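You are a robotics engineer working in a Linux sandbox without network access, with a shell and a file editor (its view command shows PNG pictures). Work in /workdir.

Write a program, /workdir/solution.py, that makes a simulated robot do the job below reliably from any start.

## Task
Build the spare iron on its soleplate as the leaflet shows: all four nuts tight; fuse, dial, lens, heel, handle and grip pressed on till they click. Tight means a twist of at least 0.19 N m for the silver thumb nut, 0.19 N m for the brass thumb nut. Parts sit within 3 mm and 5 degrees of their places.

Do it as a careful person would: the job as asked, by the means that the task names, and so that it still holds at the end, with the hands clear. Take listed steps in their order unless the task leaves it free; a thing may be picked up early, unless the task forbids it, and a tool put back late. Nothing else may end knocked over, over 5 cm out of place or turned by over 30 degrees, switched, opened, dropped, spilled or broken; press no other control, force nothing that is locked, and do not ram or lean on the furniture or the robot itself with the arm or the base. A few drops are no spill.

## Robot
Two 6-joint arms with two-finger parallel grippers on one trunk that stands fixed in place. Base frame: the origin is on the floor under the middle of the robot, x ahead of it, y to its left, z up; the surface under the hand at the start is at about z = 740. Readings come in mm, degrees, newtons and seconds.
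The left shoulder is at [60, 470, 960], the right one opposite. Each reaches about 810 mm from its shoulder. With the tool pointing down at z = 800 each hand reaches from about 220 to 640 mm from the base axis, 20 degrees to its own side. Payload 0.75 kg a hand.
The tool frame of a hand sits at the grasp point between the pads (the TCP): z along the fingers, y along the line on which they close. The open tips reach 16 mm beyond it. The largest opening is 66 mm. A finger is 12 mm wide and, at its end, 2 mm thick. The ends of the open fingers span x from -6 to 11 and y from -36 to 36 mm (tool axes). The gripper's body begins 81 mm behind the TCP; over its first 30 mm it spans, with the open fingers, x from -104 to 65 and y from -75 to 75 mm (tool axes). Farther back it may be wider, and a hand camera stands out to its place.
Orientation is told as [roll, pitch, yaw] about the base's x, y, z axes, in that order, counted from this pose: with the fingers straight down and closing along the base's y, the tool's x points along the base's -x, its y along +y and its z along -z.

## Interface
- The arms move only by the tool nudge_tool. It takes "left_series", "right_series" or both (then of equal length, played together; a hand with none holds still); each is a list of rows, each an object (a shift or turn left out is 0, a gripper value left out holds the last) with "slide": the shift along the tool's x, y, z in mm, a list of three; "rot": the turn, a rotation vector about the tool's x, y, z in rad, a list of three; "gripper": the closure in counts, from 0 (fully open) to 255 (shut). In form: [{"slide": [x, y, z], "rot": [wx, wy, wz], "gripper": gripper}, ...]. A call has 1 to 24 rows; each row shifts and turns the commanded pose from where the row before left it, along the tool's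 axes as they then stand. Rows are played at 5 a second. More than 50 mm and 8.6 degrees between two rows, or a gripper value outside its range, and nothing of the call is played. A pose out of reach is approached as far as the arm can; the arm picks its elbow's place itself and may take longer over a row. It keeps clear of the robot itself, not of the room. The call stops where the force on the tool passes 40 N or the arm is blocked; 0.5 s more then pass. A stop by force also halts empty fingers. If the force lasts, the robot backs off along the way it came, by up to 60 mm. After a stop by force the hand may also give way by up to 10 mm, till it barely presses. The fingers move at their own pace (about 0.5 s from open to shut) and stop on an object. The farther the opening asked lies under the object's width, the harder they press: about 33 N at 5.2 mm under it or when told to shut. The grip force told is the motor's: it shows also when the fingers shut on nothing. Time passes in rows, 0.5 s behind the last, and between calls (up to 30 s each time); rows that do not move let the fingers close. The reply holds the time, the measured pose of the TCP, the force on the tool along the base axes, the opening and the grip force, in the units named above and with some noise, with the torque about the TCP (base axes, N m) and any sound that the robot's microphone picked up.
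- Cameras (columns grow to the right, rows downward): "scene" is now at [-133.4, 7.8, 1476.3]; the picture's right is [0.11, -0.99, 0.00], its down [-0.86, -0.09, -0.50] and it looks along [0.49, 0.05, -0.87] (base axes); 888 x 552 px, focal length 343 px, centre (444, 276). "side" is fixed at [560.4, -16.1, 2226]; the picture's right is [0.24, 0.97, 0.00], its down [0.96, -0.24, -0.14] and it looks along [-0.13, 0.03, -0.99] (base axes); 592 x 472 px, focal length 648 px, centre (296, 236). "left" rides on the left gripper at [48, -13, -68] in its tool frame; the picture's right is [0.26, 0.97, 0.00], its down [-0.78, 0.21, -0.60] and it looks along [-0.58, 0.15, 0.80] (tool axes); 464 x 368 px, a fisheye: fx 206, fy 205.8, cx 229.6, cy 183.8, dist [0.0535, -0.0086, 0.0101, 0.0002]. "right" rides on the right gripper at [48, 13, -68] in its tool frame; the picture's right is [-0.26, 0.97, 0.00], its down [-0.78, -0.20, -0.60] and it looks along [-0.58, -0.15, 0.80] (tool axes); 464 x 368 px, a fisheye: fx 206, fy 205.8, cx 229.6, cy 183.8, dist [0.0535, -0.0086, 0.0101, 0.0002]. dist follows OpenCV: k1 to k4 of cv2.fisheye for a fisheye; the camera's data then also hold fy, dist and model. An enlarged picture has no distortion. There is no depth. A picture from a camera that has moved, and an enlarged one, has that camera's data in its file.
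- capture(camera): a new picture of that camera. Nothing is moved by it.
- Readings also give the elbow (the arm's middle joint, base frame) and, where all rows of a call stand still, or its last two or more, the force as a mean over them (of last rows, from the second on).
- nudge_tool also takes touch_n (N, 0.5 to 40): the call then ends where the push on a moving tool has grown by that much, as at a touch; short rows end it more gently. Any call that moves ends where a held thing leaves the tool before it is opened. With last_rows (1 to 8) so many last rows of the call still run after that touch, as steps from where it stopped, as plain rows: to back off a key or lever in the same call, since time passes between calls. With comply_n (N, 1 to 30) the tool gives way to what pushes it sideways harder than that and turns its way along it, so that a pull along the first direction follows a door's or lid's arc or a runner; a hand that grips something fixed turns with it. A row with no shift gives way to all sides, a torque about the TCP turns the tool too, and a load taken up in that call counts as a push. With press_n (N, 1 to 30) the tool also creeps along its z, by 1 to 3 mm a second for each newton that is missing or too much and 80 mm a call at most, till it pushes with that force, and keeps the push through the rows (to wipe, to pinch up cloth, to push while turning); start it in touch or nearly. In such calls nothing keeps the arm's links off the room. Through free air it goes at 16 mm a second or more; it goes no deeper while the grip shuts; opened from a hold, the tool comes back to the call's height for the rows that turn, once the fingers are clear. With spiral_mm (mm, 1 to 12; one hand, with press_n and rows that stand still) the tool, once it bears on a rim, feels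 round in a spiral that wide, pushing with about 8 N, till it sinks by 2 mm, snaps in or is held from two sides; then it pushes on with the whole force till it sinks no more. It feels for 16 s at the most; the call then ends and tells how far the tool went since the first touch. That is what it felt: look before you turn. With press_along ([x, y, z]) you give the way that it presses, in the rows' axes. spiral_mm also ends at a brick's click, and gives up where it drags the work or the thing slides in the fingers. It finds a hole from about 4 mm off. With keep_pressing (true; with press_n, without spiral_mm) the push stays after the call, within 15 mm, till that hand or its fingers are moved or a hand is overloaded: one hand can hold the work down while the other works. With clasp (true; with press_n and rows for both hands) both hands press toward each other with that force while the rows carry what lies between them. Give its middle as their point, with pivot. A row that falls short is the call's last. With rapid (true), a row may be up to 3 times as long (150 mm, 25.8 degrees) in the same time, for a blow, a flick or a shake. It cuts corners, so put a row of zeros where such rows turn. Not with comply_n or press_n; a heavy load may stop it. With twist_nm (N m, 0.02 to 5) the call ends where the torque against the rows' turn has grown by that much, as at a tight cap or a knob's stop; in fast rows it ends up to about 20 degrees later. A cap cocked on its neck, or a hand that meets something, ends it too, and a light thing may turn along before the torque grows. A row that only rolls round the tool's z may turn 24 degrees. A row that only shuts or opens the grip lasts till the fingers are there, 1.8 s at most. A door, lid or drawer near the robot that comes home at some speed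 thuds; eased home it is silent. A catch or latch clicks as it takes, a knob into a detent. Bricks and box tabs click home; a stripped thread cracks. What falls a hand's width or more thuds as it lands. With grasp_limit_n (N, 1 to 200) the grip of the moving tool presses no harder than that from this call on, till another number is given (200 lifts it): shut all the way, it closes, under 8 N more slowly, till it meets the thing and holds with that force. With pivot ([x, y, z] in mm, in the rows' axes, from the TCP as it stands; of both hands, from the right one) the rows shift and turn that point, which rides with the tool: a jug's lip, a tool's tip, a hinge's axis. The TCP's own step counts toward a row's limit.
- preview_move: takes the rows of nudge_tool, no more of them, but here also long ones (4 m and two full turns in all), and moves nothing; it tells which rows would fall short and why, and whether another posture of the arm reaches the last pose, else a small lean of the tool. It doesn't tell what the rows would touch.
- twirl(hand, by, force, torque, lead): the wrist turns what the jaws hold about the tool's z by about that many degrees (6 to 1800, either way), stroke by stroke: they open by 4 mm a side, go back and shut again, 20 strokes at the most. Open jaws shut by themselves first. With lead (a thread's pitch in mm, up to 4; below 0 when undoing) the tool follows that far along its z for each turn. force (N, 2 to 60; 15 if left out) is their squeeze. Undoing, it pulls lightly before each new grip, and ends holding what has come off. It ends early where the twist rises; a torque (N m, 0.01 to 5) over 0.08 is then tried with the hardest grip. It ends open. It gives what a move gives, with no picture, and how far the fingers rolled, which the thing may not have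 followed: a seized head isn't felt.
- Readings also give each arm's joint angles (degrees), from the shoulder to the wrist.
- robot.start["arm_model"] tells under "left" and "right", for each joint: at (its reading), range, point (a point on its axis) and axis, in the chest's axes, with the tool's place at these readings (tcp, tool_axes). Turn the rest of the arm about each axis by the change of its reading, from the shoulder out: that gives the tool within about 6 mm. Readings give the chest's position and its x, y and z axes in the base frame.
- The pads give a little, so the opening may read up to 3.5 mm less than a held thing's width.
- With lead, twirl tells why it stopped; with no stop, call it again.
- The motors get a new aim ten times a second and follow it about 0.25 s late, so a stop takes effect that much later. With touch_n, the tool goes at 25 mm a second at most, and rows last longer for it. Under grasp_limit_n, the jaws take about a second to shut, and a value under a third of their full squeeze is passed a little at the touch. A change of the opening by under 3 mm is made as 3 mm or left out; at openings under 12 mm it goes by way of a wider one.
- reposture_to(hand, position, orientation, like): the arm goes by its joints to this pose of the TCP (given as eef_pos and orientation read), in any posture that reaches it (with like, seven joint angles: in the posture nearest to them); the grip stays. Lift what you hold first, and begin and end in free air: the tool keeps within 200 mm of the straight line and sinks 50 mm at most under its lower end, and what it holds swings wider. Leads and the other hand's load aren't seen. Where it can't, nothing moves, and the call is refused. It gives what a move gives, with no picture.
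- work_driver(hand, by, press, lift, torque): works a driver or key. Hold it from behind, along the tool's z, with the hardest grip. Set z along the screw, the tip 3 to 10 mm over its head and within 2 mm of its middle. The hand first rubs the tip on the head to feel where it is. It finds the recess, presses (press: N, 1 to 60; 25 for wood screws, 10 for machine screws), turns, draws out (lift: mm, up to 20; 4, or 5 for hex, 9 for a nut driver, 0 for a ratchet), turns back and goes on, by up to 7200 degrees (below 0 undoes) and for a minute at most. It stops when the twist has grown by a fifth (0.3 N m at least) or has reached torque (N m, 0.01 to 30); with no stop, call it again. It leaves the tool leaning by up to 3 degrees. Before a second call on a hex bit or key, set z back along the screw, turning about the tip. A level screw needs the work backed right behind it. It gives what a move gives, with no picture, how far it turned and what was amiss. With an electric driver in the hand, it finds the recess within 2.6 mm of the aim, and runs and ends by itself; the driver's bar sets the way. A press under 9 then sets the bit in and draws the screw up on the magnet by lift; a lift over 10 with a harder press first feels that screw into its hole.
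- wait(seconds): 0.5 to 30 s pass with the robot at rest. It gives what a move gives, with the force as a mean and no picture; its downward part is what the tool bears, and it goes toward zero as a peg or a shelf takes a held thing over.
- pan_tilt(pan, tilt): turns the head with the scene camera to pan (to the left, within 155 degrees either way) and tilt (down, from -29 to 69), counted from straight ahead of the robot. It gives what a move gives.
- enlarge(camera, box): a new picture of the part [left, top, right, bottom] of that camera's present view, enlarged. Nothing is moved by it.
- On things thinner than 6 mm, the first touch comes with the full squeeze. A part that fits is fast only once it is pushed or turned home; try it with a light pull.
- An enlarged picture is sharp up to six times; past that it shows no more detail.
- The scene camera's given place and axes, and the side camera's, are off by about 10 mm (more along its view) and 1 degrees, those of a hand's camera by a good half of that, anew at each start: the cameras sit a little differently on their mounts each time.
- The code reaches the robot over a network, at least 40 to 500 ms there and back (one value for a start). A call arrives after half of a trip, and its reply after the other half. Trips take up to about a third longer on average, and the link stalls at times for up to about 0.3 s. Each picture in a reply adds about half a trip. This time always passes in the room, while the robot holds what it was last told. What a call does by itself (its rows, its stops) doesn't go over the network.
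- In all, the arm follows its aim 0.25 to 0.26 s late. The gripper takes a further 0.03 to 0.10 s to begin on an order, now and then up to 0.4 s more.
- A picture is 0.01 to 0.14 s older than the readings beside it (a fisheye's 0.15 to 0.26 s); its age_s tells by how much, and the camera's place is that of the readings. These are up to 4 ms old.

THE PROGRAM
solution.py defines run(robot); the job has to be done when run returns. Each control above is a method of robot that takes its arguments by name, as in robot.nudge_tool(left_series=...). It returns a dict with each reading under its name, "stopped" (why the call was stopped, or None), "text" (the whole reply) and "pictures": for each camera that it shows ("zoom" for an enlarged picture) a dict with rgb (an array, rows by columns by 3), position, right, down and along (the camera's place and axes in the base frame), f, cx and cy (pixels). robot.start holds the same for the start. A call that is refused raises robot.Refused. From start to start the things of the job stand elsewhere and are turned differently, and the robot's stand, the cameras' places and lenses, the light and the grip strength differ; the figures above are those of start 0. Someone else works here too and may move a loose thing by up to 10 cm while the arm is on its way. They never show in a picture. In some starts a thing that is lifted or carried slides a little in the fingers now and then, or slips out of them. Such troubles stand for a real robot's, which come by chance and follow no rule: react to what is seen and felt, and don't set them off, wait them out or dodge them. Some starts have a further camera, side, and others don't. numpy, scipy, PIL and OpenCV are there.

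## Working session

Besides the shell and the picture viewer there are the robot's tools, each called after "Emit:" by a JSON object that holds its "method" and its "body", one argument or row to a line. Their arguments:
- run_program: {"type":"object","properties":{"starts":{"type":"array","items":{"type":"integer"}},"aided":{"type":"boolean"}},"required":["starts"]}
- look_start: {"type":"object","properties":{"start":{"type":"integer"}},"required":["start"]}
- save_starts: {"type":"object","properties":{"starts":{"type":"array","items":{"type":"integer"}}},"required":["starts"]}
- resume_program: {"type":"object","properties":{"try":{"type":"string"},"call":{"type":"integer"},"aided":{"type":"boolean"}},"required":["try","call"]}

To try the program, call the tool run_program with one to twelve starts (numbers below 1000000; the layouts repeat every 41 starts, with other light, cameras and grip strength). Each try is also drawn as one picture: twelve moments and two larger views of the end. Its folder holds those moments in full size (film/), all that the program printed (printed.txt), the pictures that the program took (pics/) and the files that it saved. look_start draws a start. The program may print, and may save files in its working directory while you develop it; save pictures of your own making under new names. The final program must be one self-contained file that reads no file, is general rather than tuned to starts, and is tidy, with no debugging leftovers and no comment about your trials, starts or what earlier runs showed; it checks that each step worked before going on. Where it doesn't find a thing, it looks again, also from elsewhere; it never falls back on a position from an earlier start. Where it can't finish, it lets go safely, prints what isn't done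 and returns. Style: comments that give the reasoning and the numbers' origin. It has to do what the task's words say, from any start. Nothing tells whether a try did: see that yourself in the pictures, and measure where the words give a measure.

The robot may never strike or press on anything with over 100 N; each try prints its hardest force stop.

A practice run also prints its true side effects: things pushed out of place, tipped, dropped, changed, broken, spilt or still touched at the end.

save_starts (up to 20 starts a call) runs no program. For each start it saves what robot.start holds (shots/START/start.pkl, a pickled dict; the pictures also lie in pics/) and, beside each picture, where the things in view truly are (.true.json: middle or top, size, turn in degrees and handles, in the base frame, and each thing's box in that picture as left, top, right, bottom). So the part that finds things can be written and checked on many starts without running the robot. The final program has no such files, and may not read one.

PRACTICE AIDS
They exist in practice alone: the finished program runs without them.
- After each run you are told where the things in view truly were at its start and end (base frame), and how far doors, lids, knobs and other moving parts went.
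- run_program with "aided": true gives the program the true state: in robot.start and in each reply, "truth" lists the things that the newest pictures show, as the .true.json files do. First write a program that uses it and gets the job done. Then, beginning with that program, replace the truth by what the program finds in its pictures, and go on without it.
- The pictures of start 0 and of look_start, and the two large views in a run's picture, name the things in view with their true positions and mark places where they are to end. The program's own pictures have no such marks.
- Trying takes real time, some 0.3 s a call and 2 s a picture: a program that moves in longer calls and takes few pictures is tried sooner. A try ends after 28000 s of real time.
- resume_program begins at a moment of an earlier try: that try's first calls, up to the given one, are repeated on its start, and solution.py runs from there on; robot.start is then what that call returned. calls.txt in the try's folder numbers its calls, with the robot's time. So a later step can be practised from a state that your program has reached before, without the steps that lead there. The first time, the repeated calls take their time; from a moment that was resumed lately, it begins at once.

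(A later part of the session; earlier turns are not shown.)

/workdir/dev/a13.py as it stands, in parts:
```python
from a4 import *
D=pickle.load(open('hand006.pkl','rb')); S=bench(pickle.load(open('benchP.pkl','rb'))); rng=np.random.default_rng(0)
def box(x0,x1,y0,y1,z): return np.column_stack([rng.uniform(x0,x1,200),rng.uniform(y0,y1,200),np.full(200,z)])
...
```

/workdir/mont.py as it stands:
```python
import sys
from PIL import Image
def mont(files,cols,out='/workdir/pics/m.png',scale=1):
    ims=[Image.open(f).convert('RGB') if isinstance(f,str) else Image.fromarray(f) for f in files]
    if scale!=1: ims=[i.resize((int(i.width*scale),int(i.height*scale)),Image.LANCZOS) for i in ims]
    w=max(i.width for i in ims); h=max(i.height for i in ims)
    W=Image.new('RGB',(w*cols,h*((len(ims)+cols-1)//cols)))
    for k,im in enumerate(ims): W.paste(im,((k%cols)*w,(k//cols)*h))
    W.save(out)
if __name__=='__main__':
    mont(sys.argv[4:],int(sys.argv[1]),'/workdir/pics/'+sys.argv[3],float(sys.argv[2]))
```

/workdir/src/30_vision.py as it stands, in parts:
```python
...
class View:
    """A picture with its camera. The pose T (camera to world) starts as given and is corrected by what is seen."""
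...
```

Emit:
{"method": "run_program", "body": {
  "starts": [0,12],
  "aided": true
}}

```text
start 0: the program ran to its end; ended at 107 s after 54 calls; force stops 2, the hardest at 48 N; side effects: none; picture: runs/009_start0/film.png
truly, at the start (base frame, mm): brown heating element middle [402.0, 399.0, 758.0], turned -90.0 degrees; white insulating plate middle [490.0, 399.0, 758.0], turned -90.0 degrees; black pressure plate middle [616.0, 468.0, 758.0], turned -137.0 degrees; white spacer middle [342.0, 298.0, 756.0], turned -132.0 degrees; white spacer middle [432.0, 243.0, 756.0], turned 146.0 degrees; blue thermostat middle [650.0, 353.0, 760.0], turned 104.0 degrees; white terminal block middle [598.0, 235.0, 758.0], turned -96.0 degrees; teal skirt middle [560.0, -228.0, 760.0], turned -90.0 degrees; cream hood middle [424.0, -225.0, 767.0], turned -90.0 degrees; silver thumb nut middle [426.0, 520.0, 745.0], turned -102.0 degrees; silver thumb nut middle [478.0, 209.0, 753.0], turned 37.0 degrees; red fuse middle [687.0, 290.0, 747.0], turned 23.0 degrees; brass thumb nut middle [317.0, -348.0, 753.0], turned 31.0 degrees; brass thumb nut middle [308.0, -255.0, 753.0], turned -27.0 degrees; heat dial middle [470.0, -380.0, 754.0], turned -90.0 degrees; orange lamp lens middle [394.0, -403.0, 754.0], turned -134.0 degrees
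truly, at the end (base frame, mm): brown heating element middle [402.0, 399.0, 758.0], turned -90.0 degrees; white insulating plate middle [490.0, 399.0, 758.0], turned -90.0 degrees; black pressure plate middle [616.0, 468.0, 758.0], turned -137.0 degrees; white spacer middle [342.0, 298.0, 756.0], turned -132.0 degrees; white spacer middle [432.0, 243.0, 756.0], turned 146.0 degrees; blue thermostat middle [650.0, 353.0, 760.0], turned 104.0 degrees; white terminal block middle [598.0, 235.0, 758.0], turned -96.0 degrees; teal skirt middle [560.0, -228.0, 760.0], turned -90.0 degrees; cream hood middle [424.0, -225.0, 767.0], turned -90.0 degrees; silver thumb nut middle [426.0, 520.0, 745.0], turned -102.0 degrees; silver thumb nut middle [478.0, 209.0, 753.0], turned 37.0 degrees; red fuse middle [687.0, 290.0, 747.0], turned 23.0 degrees; brass thumb nut middle [317.0, -348.0, 753.0], turned 31.0 degrees; brass thumb nut middle [308.0, -255.0, 753.0], turned -27.0 degrees; heat dial middle [470.0, -380.0, 754.0], turned -90.0 degrees; orange lamp lens middle [394.0, -403.0, 754.0], turned -134.0 degrees
fter the stop); the commanded pose is now the measured one
z680      t81.1 [-57.  45.  80.  -0.  54.  -2.] [-0.11  9.4  -2.03  0.24 -7.27 -0.25] [ 0.6 -0.5 73.9] [-7.3, 9.9, 19.5] None
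z710      t83.5 [-57.  45.  80.  -0.  56.  -2.] [-0.1   5.66 -0.68  0.29 -6.07 -0.36] [-1.8  2.8 46.6] [4.3, -6.9, -5.0] None
z740      t85.9 [-57.  42.  80.  -0.  60.  -2.] [-0.11  5.2  -0.    0.29 -6.69 -0.46] [-2.9  4.6 45.4] [0.8, -2.1, -5.3] None
z770      t88.2 [-57.  39.  79.  -0.  63.  -2.] [-0.11  4.43  1.13  0.29 -7.25 -0.44] [-2.8  4.5 43.8] [0.5, -1.7, -4.1] None
z800      t90.6 [-57.  36.  78.  -0.  68.  -2.] [-0.09  3.93  2.01  0.28 -7.63 -0.4 ] [-3.   4.4 43.7] [-0.3, 0.6, -5.4] None
touch     t92.0 [-57.  36.  78.  -0.  66.  -2.] [0. 0. 0. 0. 0. 0.] [0. 0. 0.] [0.7, -0.2, -0.2] stopped in row 2 (left hand): the force on the tool changed by as much as was asked; the commanded pose now lies on the row's line, as far along as the tool got
clock: 92.0
left_eef_pos: [329.2, 50.7, 843.8]
left_orientation: [-0.3, 0.4, -55.2]
left_force: [0.7, -0.2, -0.2]
left_torque: [-0.23, -0.18, -0.01]
left_width: 0.0
left_finger_force: 0.0
left_joint angles: [57.2, 36.4, 0.0, 77.7, 0.4, 66.4, 1.8]
left_elbow: [182.0, 280.0, 1165.8]
right_eef_pos: [22
up50      t94.2 [-57.  34.  75.  -0.  73.  -2.] [-0.   -1.36 -0.72 -0.16  0.78  0.04] [ -1.    2.6 -15.4] [-0.2, 0.4, -4.7] None
sync      t95.8 [-57.  33. 100.   2.  30.  -4.] [-0.19 -2.44  0.62  0.37 -1.08 -0.38] [ -2.6   6.1 -19.2] [5.6, -8.2, -4.1] None
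near      t97.5 [-58.  35. 101.   2.  25.  -4.] [-0.07 -0.05 -0.1  -0.12 -0.26  0.04] [-0.2  1.9 -1.2] [1.3, -2.9, 3.3] None
press     t102.1 [-58.  37. 101.   3.  22.  -5.] [0. 0. 0. 0. 0. 0.] [0. 0. 0.] [-7.9, 13.9, 26.7] None
clock: 102.1
left_eef_pos: [330.3, 51.0, 755.7]
left_orientation: [0.1, -20.1, -54.8]
left_force: [-7.9, 13.9, 26.7]
left_mean force: [-7.37, 12.33, 23.6]
left_torque: [0.5, 0.33, 0.06]
left_width: 0.4
left_finger_force: 0.0
left_joint angles: [57.6, 36.8, 0.0, 100.7, -2.8, 22.5, 5.2]
left_elbow: [182.2, 278.0, 1164.1]
right_eef_pos: [228.3, -520.1, 1053.8]
right_orientation: [0.5, 0.2, 0.1]
right
wait      t103.6 [-58.  37. 101.   3.  22.  -5.] [0. 0. 0. 0. 0. 0.] [0. 0. 0.] [-8.3, 13.6, 26.6] None
up50      t105.8 [-58.  34. 101.   2.  28.  -5.] [ 0.05 -3.58 -0.24 -0.26  1.41  0.24] [ -4.2   6.3 -30.5] [3.2, -4.4, -5.5] None
sync      t107.4 [-57.  34.  75.   0.  74.  -2.] [ 0.12 -1.73 -1.05 -0.22  0.57  0.18] [ -3.2   4.4 -20.2] [-3.6, 3.8, -4.3] None

start 12: the program ran to its end; ended at 118 s after 54 calls; force stops 4, the hardest at 50 N; side effects: none; picture: runs/009_start12/film.png
truly, at the start (base frame, mm): brown heating element middle [402.0, 398.0, 758.0], turned -90.0 degrees; white insulating plate middle [490.0, 398.0, 758.0], turned -90.0 degrees; black pressure plate middle [662.0, 417.0, 752.0], turned -130.0 degrees; white spacer middle [429.0, 308.0, 756.0], turned -100.0 degrees; white spacer middle [424.0, 237.0, 756.0], turned 103.0 degrees; blue thermostat middle [602.0, 302.0, 768.0], turned 35.0 degrees; white terminal block middle [572.0, 230.0, 758.0], turned -90.0 degrees; teal skirt middle [560.0, -228.0, 760.0], turned -90.0 degrees; cream hood middle [424.0, -225.0, 767.0], turned -90.0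 degrees; silver thumb nut middle [469.0, 499.0, 752.0], turned 178.0 degrees; silver thumb nut middle [472.0, 249.0, 753.0], turned -25.0 degrees; red fuse middle [549.0, 293.0, 755.0], turned 41.0 degrees; brass thumb nut middle [325.0, -330.0, 753.0], turned -90.0 degrees; brass thumb nut middle [304.0, -400.0, 753.0], turned 127.0 degrees; heat dial middle [470.0, -380.0, 754.0], turned -90.0 degrees; orange lamp lens middle [429.0, -389.0, 754.0], turned -152.0 degrees
truly, at the end (base frame, mm): brown heating element middle [402.0, 398.0, 758.0], turned -90.0 degrees; white insulating plate middle [490.0, 398.0, 758.0], turned -90.0 degrees; black pressure plate middle [662.0, 417.0, 752.0], turned -130.0 degrees; white spacer middle [429.0, 308.0, 756.0], turned -100.0 degrees; white spacer middle [424.0, 237.0, 756.0], turned 103.0 degrees; blue thermostat middle [602.0, 302.0, 768.0], turned 35.0 degrees; white terminal block middle [572.0, 230.0, 758.0], turned -90.0 degrees; teal skirt middle [560.0, -228.0, 760.0], turned -90.0 degrees; cream hood middle [424.0, -225.0, 767.0], turned -90.0 degrees; silver thumb nut middle [469.0, 499.0, 752.0], turned 178.0 degrees; silver thumb nut middle [472.0, 249.0, 753.0], turned -25.0 degrees; red fuse middle [549.0, 293.0, 755.0], turned 41.0 degrees; brass thumb nut middle [325.0, -330.0, 753.0], turned -90.0 degrees; brass thumb nut middle [304.0, -400.0, 753.0], turned 127.0 degrees; heat dial middle [470.0, -380.0, 754.0], turned -90.0 degrees; orange lamp lens middle [429.0, -389.0, 754.0], turned -152.0 degrees
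e measured one
z710      t93.8 [-58.  43.  81.   0.  57.  -3.] [ 0.27  8.03 -1.19 -0.43 -7.65  0.4 ] [-3.1  2.9 65. ] [4.6, -8.8, -5.2] None
z740      t96.3 [-58.  40.  80.   0.  62.  -3.] [ 0.29  7.02  0.47 -0.39 -8.81  0.37] [-3.6  3.2 63.4] [0.0, -0.2, -4.6] None
z770      t98.9 [-58.  37.  79.   0.  65.  -2.] [ 0.25  6.63  1.18 -0.39 -9.03  0.21] [-4.   4.5 63.2] [0.3, -0.7, -5.0] None
z800      t101.9 [-58.  35.  77.   0.  70.  -3.] [ 0.29  5.7   2.65 -0.47 -9.77  0.35] [-4.   4.5 62.2] [-0.6, 1.1, -4.5] None
touch     t103.3 [-58.  35.  77.   0.  68.  -3.] [0. 0. 0. 0. 0. 0.] [0. 0. 0.] [3.9, -6.9, 0.3] stopped in row 2 (left hand): the force on the tool changed by as much as was asked; the commanded pose now lies on the row's line, as far along as the tool got
clock: 103.3
left_eef_pos: [327.9, 51.8, 861.6]
left_orientation: [0.4, 0.3, -55.1]
left_force: [3.9, -6.9, 0.3]
left_torque: [0.1, -0.01, -0.01]
left_width: 0.0
left_finger_force: 0.1
left_joint angles: [57.5, 34.7, 0.0, 77.1, -0.4, 68.6, 2.5]
left_elbow: [177.9, 285.0, 1173.2]
right_eef_pos: [230.
up50      t105.7 [-58.  32.  74.   0.  75.  -3.] [ 0.02 -1.04 -0.74 -0.06  0.77  0.04] [ -1.    1.6 -12.7] [0.3, -0.1, -4.8] None
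sync      t107.6 [-58.  32. 100.   2.  29.  -4.] [-0.04 -0.99  0.19  0.16 -0.4  -0.17] [-1.4  2.5 -8.1] [2.4, -4.8, 1.5] None
near      t109.6 [-58.  35. 101.   2.  25.  -4.] [-0.06 -0.35  0.01  0.45 -0.25 -0.56] [-1.1  1.6 -3.3] [0.0, -1.2, 4.5] None
press     t111.5 [-58.  37. 101.   2.  23.  -5.] [0. 0. 0. 0. 0. 0.] [0. 0. 0.] [-2.4, 3.8, 2.4] stopped in row 6 (left hand): the force on the tool passed its limit at 47 N (the readings are from after the stop); the commanded pose is now the measured one
clock: 111.5
left_eef_pos: [329.0, 51.1, 756.1]
left_orientation: [0.0, -19.6, -55.0]
left_force: [-2.4, 3.8, 2.4]
left_mean force: [-3.46, 5.03, 13.24]
left_torque: [-0.16, -0.05, -0.02]
left_width: 0.0
left_finger_force: 0.1
left_joint angles: [57.7, 36.8, 0.0, 100.5, -2.3, 23.2, 4.6]
left_elbow: [182.0, 277.9, 1165.0]
right_eef_pos: [230.3, -517.1, 1054.5]
right_orientation: [0.6, 0.4, 0.0]
rig
wait      t113.3 [-58.  37. 101.   2.  23.  -5.] [ 0.03  0.01  0.   -0.19 -0.02  0.11] [0.  0.  0.1] [-0.3, 1.9, 0.1] None
up50      t115.7 [-58.  31. 101.   2.  29.  -4.] [ 0.04 -1.23 -0.3  -0.37  0.52  0.39] [ -1.8   3.3 -11.6] [1.2, -3.3, -5.2] None
sync      t117.6 [-57.  32.  75.   0.  74.  -3.] [ 0.17 -0.25 -1.04 -0.18  0.58  0.32] [-2.6  2.4 -7.4] [-7.5, 11.4, -1.6] None
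```

```bash
cd /workdir; head -c 6500 runs/009_start0/printed.txt | grep -v '^left_\|^right_\|^clock'; echo; grep -v '^left_\|^right_\|^clock' runs/009_start12/printed.txt | sed -n '2,8p;20,42p' | cut -c1-260
```

```text
{'OPENBLAS_NUM_THREADS': '1', 'OMP_NUM_THREADS': '1'}
sync      t4.2 [-45.  28.  86.   0.  42.  -0.] [ 0.11 -0.36  0.17 -0.04 -0.61  0.32] [-1.7  0.3 -3.3] [1.8, -1.6, 3.7] None
wait      t5.8 [-45.  28.  86.   0.  42.  -0.] [ 0.06 -0.52  0.21 -0.04 -0.6   0.08] [-1.3  0.6 -4.5] [-0.2, -0.1, 3.9] None
wait      t11.3 [-45.  28.  86.   0.  42.  -0.] [ 0.03 -0.56  0.02 -0.02 -0.46  0.05] [-1.6  1.2 -5.9] [-0.4, -0.2, 2.7] None
move+1    t13.3 [-41.  26.  90.   5.  47.   5.] [ 0.25 -2.3  -0.08  0.09  0.25  0.39] [ -3.28  -0.51 -20.99] [8.0, -8.0, -2.2] None
wait      t14.3 [-41.  26.  90.   5.  47.   5.] [ 0.23 -2.28 -0.08  0.13  0.13  0.24] [ -3.48  -0.21 -20.89] [9.4, -8.6, -2.6] None
wait      t15.9 [-41.  26.  90.   5.  47.   5.] [ 0.23 -2.18 -0.26  0.08  0.21  0.37] [ -3.88   0.29 -20.99] [7.3, -6.7, -2.2] None
wait      t20.4 [-41.  25.  90.   5.  47.   5.] [ 0.23 -2.13 -0.32 -0.05  0.22  0.46] [ -3.78   0.69 -20.79] [5.9, -4.9, -2.9] None
move-1    t22.4 [-45.  28.  86.   0.  42.  -0.] [ 0.03 -0.28 -0.64 -0.49 -0.58  0.21] [-3.3  4.5 -7.5] [-7.0, 7.3, 1.3] None
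wait      t23.4 [-45.  28.  86.   0.  42.  -0.] [ 0.02 -0.39 -0.42 -0.34 -0.59  0.09] [-2.8  3.6 -7.2] [-7.0, 7.9, 0.8] None
wait      t25.0 [-45.  28.  86.   0.  42.  -0.] [ 0.04 -0.4  -0.39 -0.35 -0.51  0.11] [-2.6  3.2 -7. ] [-6.3, 6.6, 0.3] None
wait      t29.5 [-45.  28.  86.   0.  42.  -0.] [ 0.05 -0.46 -0.22 -0.36 -0.52  0.13] [-2.1  2.6 -6.5] [-4.2, 4.7, 1.1] None
move+1    t31.5 [-41.  26.  90.   5.  47.   5.] [ 0.19 -2.39  0.09  0.   -0.    0.27] [ -2.78   0.09 -21.09] [5.8, -5.0, -2.1] None
wait      t32.5 [-41.  26.  90.   5.  47.   5.] [ 0.11 -2.34  0.04  0.07 -0.1   0.04] [ -2.78   0.89 -20.99] [4.5, -4.5, -3.5] None
wait      t34.0 [-41.  26.  90.   5.  47.   5.] [ 0.1  -2.3   0.04  0.08 -0.13  0.03] [ -2.78   0.99 -20.69] [4.7, -3.9, -3.5] None
wait      t38.6 [-41.  26.  90.   5.  47.   5.] [ 0.09 -2.21  0.05  0.05 -0.24  0.12] [ -2.78   1.29 -19.89] [3.7, -4.3, -2.5] None
move-1    t40.5 [-45.  28.  87.   0.  42.  -0.] [ 0.02 -0.27 -0.81 -0.43 -0.32  0.07] [-3.4  4.5 -8.1] [-7.7, 8.1, 0.7] None
wait      t41.6 [-45.  28.  86.   0.  42.  -0.] [ 0.04 -0.34 -0.67 -0.44 -0.39  0.09] [-3.2  4.1 -8. ] [-6.4, 7.9, 1.6] None
wait      t43.1 [-45.  28.  86.   0.  42.  -0.] [ 0.06 -0.33 -0.62 -0.45 -0.35  0.11] [-3.   3.7 -7.5] [-5.6, 7.0, 0.9] None
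wait      t47.7 [-45.  28.  86.   0.  42.   0.] [ 0.05 -0.34 -0.59 -0.3  -0.17 -0.01] [-2.7  3.  -7.2] [-4.0, 3.1, 2.2] None
move+1    t51.8 [-11.  -4. 128.   3.  60. -11.] [-0.02 -1.72  0.25  0.16  0.19 -0.01] [ 0.34 -0.5  -7.18] [8.9, -1.8, -2.6] None
move-1    t53.5 [-13.  -3. 126.   0.  57. -13.] [-0.21 -0.11 -0.86 -0.22  0.   -0.4 ] [-5.   3.  -4.3] [-7.2, 1.9, 0.1] None
move+1    t57.3 [-14.  29.  97.  -2.  24.  10.] [ 0.16 -2.31 -0.34  0.02  0.48  0.14] [ -5.14  -0.25 -23.11] [8.4, -1.3, -4.8] None
move-1    t59.1 [-17.  30.  94.  -5.  22.   7.] [-0.12 -0.4  -0.66 -0.38 -0.54  0.05] [-5.4  3.2 -9.1] [-7.0, 2.3, 2.5] None
move+1    t63.2 [-51.  16. 112.   5.  72.   8.] [-0.01 -1.96  0.24  0.05  0.23  0.11] [ -0.68   0.64 -10.2 ] [5.5, -6.2, -3.9] None
move-1    t64.9 [-54.  17. 110.   2.  69.   5.] [-0.22 -0.33 -0.74 -0.34 -0.01 -0.25] [-1.2  5.8 -4.3] [-4.1, 6.8, 1.5] None
above     t66.9 [-57.  38.  80.   0.  64.  -2.] [-0.05 -0.42 -0.97 -0.17  0.08 -0.18] [-2.6  5.9 -8.1] [-5.3, 8.2, 1.8] None
z790      t69.7 [-57.  42.  80.   0.  59.  -2.] [-0.   -0.5   0.26 -0.2  -0.47  0.  ] [-0.3  1.6 -3.2] [1.3, -1.4, 4.0] None
z770      t71.7 [-57.  44.  80.   0.  57.  -2.] [-0.02 -0.5   0.17 -0.21 -0.28  0.  ] [-0.2  1.7 -3.6] [2.0, -2.8, 3.1] None
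z755      t73.5 [-57.  45.  80.   0.  55.  -2.] [-0.02 -0.17  0.1  -0.22 -0.53 -0.  ] [-0.3  2.  -1.1] [0.1, 0.3, 10.8] None
z740      t75.2 [-57.  45.  80.   0.  55.  -2.] [-0.04  1.6  -0.04 -0.22 -2.07 -0.01] [ 0.   1.8 13.8] [-8.3, 14.5, 31.7] None
z725      t76.2 [-57.  45.  80.  -0.  55.  -2.] [-0.03  3.45 -0.25  0.14 -3.6  -0.21] [-0.6  0.7 29.1] [2.7, -4.0, 0.5] stopped in row 3 (left hand): the force on the tool passed its limit at 47 N (the readings are from after the stop); the commanded pose is now the measured one
z710      t78.0 [-57.  45.  80.  -0.  54.  -2.] [-0.07  5.42 -0.83  0.13 -4.68 -0.24] [ 0.   0.4 43.8] [-5.4, 7.9, 20.9] None
z695      t79.3 [-57.  45.  80.  -0.  55.  -2.] [-0.05  7.42 -1.34  0.13 -6.28 -0.22] [-0.2  0.4 59.3] [-5.5, 8.1, 1.4] stopped in row 4 (left hand): the force on the tool passed its limit at 48 N (the readings are from after the stop); the commanded pose is now the measured one
z680      t81.1 [-57.  45.  80.  -0.  54.  -2.] [-0.11  9.4  -2.03  0.24 -7.27 -0.25] [ 0.6 -0.5 73.9] [-7.3, 9.9, 19.5] None
z710      t83.5 [-57.  45.  80.  -0.  56.  -2.] [-0.1   5.66 -0.68  0.29 -6.07 -0.36] [-1.8  2.8 46.6] [4.3, -6.9, -5.0] None
z740      t85.9 [-57.  42.  80.  -0.  60.  -2.] [-0.11  5.2  -0.    0.29 -6.69 -0.46] [-2.9  4.6 45.4] [0.8, -2.1, -5.3] None
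z770      t88.2 [-57.  39.  79.  -0.  63.  -2.] [-0.11  4.43  1.13  0.29 -7.25 -0.44] [-2.8  4.5 43.8] [0.5, -1.7, -4.1] None
z800      t90.6 [-57.  36.  78.  -0.  68.  -2.] [-0.09  3.93  2.01  0.28 -7.63 -0.4 ] [-3.   4.4 43.7] [-0.3, 0.6, -5.4] None
touch     t92.0 [-57.  36.  78.  -0.  66.  -2.] [0. 0. 0. 0. 0. 0.] [0. 0. 0.] [0.7, -0.2, -0.2] stopped in row 2 (left hand): the force on the tool changed by as much as was asked; the commanded pose now lies on the row's line, as far along as the tool got
up50      t94.2 [-57.  34.  75.  -0.  73.  -2.] [-0.   -1.36 -0.72 -0.16  0.78  0.04] [ -1.    2.6 -15.4] [-0.2, 0.4, -4.7] None
sync      t95.8 [-57.  33. 100.   2.  30.  -4.] [-0.19 -2.44  0.62  0.37 -1.08 -0.38] [ -2.6   6.1 -19.2] [5.6, -8.2, -4.1] None
near      t97.5 [-58.  35. 101.   2.  25.  -4.] [-0.07 -0.05 -0.1  -0.12 -0.26  0.04] [-0.2  1.9 -1.2] [1.3, -2.9, 3.3] None
press     t102.1 [-58.  37. 101.   3.  22.  -5.] [0. 0. 0. 0.

sync      t4.8 [-45.  28.  86.  -0.  42.  -0.] [ 0.02 -0.33  0.1   0.16 -0.37  0.08] [-1.1  0.3 -3.1] [2.0, -1.8, 4.4] None
wait      t6.6 [-45.  28.  86.  -0.  42.  -0.] [ 0.03 -0.37 -0.03  0.16 -0.2   0.09] [-1.3  0.4 -4. ] [0.1, -0.6, 3.3] None
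wait      t12.3 [-45.  28.  86.  -0.  42.  -0.] [ 0.   -0.44 -0.24  0.18 -0.12  0.05] [-1.8  1.2 -5.9] [-1.3, -0.4, 3.1] None
move+1    t14.5 [-41.  26.  90.   5.  47.   4.] [ 0.25 -2.55  0.05  0.01  0.07  0.52] [ -3.28  -0.21 -22.69] [7.3, -6.3, -2.6] None
wait      t15.8 [-41.  26.  90.   5.  47.   5.] [ 0.21 -2.49 -0.04  0.02  0.09  0.46] [ -3.28   0.29 -22.59] [6.9, -6.9, -2.5] None
wait      t17.6 [-41.  26.  90.   5.  47.   5.] [ 0.21 -2.39 -0.11  0.02  0.07  0.47] [ -3.58   0.49 -22.19] [7.1, -6.1, -2.6] None
wait      t22.3 [-41.  26.  90.   5.  47.   5.] [ 0.17 -2.28 -0.23  0.03 -0.03  0.42] [ -3.98   1.29 -21.89] [4.9, -5.0, -2.0] None
wait      t52.4 [-45.  28.  86.   0.  42.   0.] [-0.17 -0.78 -0.09 -0.08 -0.53 -0.28] [-0.9  3.4 -8.8] [-4.4, 4.4, 1.0] None
move+1    t57.0 [-11.  -4. 128.   3.  60. -11.] [ 0.23 -1.63  0.2   0.31  0.16  0.26] [-0.26 -2.   -6.98] [8.1, -2.5, -0.5] None
move-1    t59.0 [-13.  -3. 126.   0.  57. -13.] [-0.25 -0.12 -0.85 -0.13  0.12 -0.38] [-4.6  2.8 -4.3] [-6.1, 1.5, -0.1] None
move+1    t63.2 [-14.  29.  97.  -2.  24.  10.] [ 0.06 -2.3  -0.07 -0.32  0.02  0.44] [ -4.54   1.05 -22.21] [7.9, -2.2, -4.5] None
move-1    t65.2 [-17.  30.  95.  -5.  21.   7.] [-0.08 -0.38 -1.01 -0.3   0.    0.01] [ -6.    3.  -10.1] [-8.0, 3.3, 1.9] None
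move+1    t69.8 [-52.  16. 112.   4.  72.   7.] [ 0.28 -1.85  0.04  0.19  0.3   0.44] [ -2.78   0.04 -10.3 ] [5.1, -7.7, -3.7] None
move-1    t71.8 [-54.  17. 110.   2.  69.   5.] [ 0.   -0.13 -1.25  0.02  0.37 -0.26] [-4.2  5.7 -5.2] [-4.0, 6.8, 1.1] None
above     t73.9 [-57.  38.  80.   0.  64.  -2.] [-0.07 -0.19 -0.97 -0.06 -0.05 -0.05] [-2.7  5.7 -6.1] [-6.2, 10.4, 0.8] None
z790      t77.3 [-57.  42.  80.   0.  59.  -2.] [ 0.03 -0.32 -0.02 -0.1  -0.06  0.08] [-0.7  1.1 -2.9] [1.5, -1.9, 3.1] None
z770      t79.5 [-57.  44.  80.   0.  56.  -2.] [ 0.08 -0.19 -0.19 -0.1  -0.12  0.13] [-1.6  1.7 -2.5] [0.5, -1.2, 3.2] None
z755      t81.9 [-57.  45.  81.   0.  55.  -2.] [ 0.04  0.27 -0.19 -0.09 -0.77  0.09] [-1.7  2.5  1.5] [-4.7, 7.0, 16.5] None
z740      t83.6 [-58.  45.  81.   0.  55.  -3.] [ 0.24  2.08 -0.33 -0.21 -2.35  0.26] [-2.7  1.5 16.7] [-2.4, 2.6, -0.1] stopped in row 5 (left hand): the force on the tool passed its limit at 46 N (the readings are from after the stop); the commanded pose is 
z725      t85.6 [-57.  45.  81.   0.  55.  -2.] [ 0.21  3.93 -0.68 -0.25 -3.26  0.15] [-1.4  0.1 31.4] [-5.0, 5.8, 20.8] None
z710      t87.2 [-58.  45.  81.   0.  55.  -3.] [ 0.25  5.81 -1.04 -0.36 -4.89  0.26] [-1.5  0.2 46.4] [-2.3, 2.5, 1.6] stopped in row 5 (left hand): the force on the tool passed its limit at 46 N (the readings are from after the stop); the commanded pose is n
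z695      t89.2 [-58.  45.  81.   1.  54.  -3.] [ 0.28  7.84 -1.7  -0.5  -5.96  0.38] [-1.  -0.4 61.4] [-6.7, 10.1, 22.0] None
z680      t90.8 [-58.  45.  81.   0.  54.  -3.] [ 0.29  9.88 -2.42 -0.5  -7.38  0.38] [-1.2 -0.2 76.4] [-3.6, 7.6, 0.0] stopped in row 4 (left hand): the force on the tool passed its limit at 50 N (the readings are from after the stop); the commanded pose is n
z710      t93.8 [-58.  43.  81.   0.  57.  -3.] [ 0.27  8.03 -1.19 -0.43 -7.65  0.4 ] [-3.1  2.9 65. ] [4.6, -8.8, -5.2] None
z740      t96.3 [-58.  40.  80.   0.  62.  -3.] [ 0.29  7.02  0.47 -0.39 -8.81  0.37] [-3.6  3.2 63.4] [0.0, -0.2, -4.6] None
z770      t98.9 [-58.  37.  79.   0.  65.  -2.] [ 0.25  6.63  1.18 -0.39 -9.03  0.21] [-4.   4.5 63.2] [0.3, -0.7, -5.0] None
z800      t101.9 [-58.  35.  77.   0.  70.  -3.] [ 0.29  5.7   2.65 -0.47 -9.77  0.35] [-4.   4.5 62.2] [-0.6, 1.1, -4.5] None
touch     t103.3 [-58.  35.  77.   0.  68.  -3.] [0. 0. 0. 0. 0. 0.] [0. 0. 0.] [3.9, -6.9, 0.3] stopped in row 2 (left hand): the force on the tool changed by as much as was asked; the commanded pose now lies on the row's line, as far along as the tool got
up50      t105.7 [-58.  32.  74.   0.  75.  -3.] [ 0.02 -1.04 -0.74 -0.06  0.77  0.04] [ -1.    1.6 -12.7] [0.3, -0.1, -4.8] None
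sync      t107.6 [-58.  32. 100.   2.  29.  -4.] [-0.04 -0.99  0.19  0.16 -0.4  -0.17] [-1.4  2.5 -8.1] [2.4, -4.8, 1.5] None
```

```bash
cd /workdir/dev; export OMP_NUM_THREADS=1 OPENBLAS_NUM_THREADS=1
python3 - <<'EOF'
from dv import *
from base0 import pose as rpose
D=pickle.load(open('hand006.pkl','rb'))
for h in('left','right'):
    M=np.array([inv(rpose(d['r'],h))@View(d['pic']).T for d in D if d['h']==h]); print(np.median(M,0).round(4).tolist(),M.std(0)[:3,3])
print({k:repr(v.tolist() if hasattr(v,'tolist') else v) for k,v in D[0]['pic'].items() if k!='rgb'})
s=pickle.load(open('../shots/3/start.pkl','rb')); print([k for k in s]); print(s['arm_model']['left'])
EOF
```

```text
[[0.2562, -0.7755, -0.577, 47.129], [0.9666, 0.2053, 0.1531, -12.9251], [-0.0001, -0.5968, 0.8024, -67.8218], [0.0, 0.0, 0.0, 1.0]] [0.33 0.62 0.22]
[[-0.2557, -0.7757, -0.577, 47.1372], [0.9667, -0.2052, -0.1521, 12.8614], [-0.0003, -0.5967, 0.8024, -69.003], [0.0, 0.0, 0.0, 1.0]] [0.38 0.42 0.23]
{'position': '[360.0, 357.5, 965.0]', 'right': '[0.0562, 0.9984, -0.0037]', 'down': '[0.8061, -0.0432, 0.5903]', 'along': '[0.5891, -0.0361, -0.8072]', 'f': '206.0', 'cx': '229.6', 'cy': '183.8', 'fy': '205.8', 'dist': '[0.0535, -0.0086, 0.0101, 0.0002]', 'model': "'fisheye'", 'age_s': '0.24'}
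['stopped', 'text', 'clock', 'left_eef_pos', 'left_orientation', 'left_force', 'left_torque', 'left_width', 'left_finger_force', 'left_joint angles', 'left_elbow', 'right_eef_pos', 'right_orientation', 'right_force', 'right_torque', 'right_width', 'right_finger_force', 'right_joint angles', 'right_elbow', 'chest position', 'chest axes', 'head pan, tilt', 'pictures', 'arm_model']
{'at': [59.86, 11.05, 0.0, 74.01, -0.03, 95.57, 59.78], 'range': [[-175.0, 175.0], [-104.0, 70.0], [0.0, 0.0], [2.0, 178.0], [-175.0, 175.0], [-105.0, 126.0], [-175.0, 175.0]], 'point': [[60.0, 470.0, -48.1], [60.0, 470.0, 0.0], [60.0, 470.0, 0.0], [118.2, 369.7, 283.0], [218.3, 197.4, 300.2], [268.3, 111.2, 308.8], [267.8, 112.3, 204.1]], 'axis': [[0.0, 0.0, -1.0], [0.8648, 0.5022, 0.0], [0.0, 0.0, 0.0], [0.8648, 0.5022, 0.0], [-0.5003, 0.8616, -0.086], [0.8647, 0.5022, 0.0006], [0.005, -0.0099, 0.9999]], 'slides': [False, False, False, False, False, False, False], 'tcp': [267.4, 113.2, 109.1], 'tool_axes': [[-1.0, 0.0004, 0.0043], [0.0004, 1.0, 0.0099], [-0.0043, 0.0099, -0.9999]]}
```

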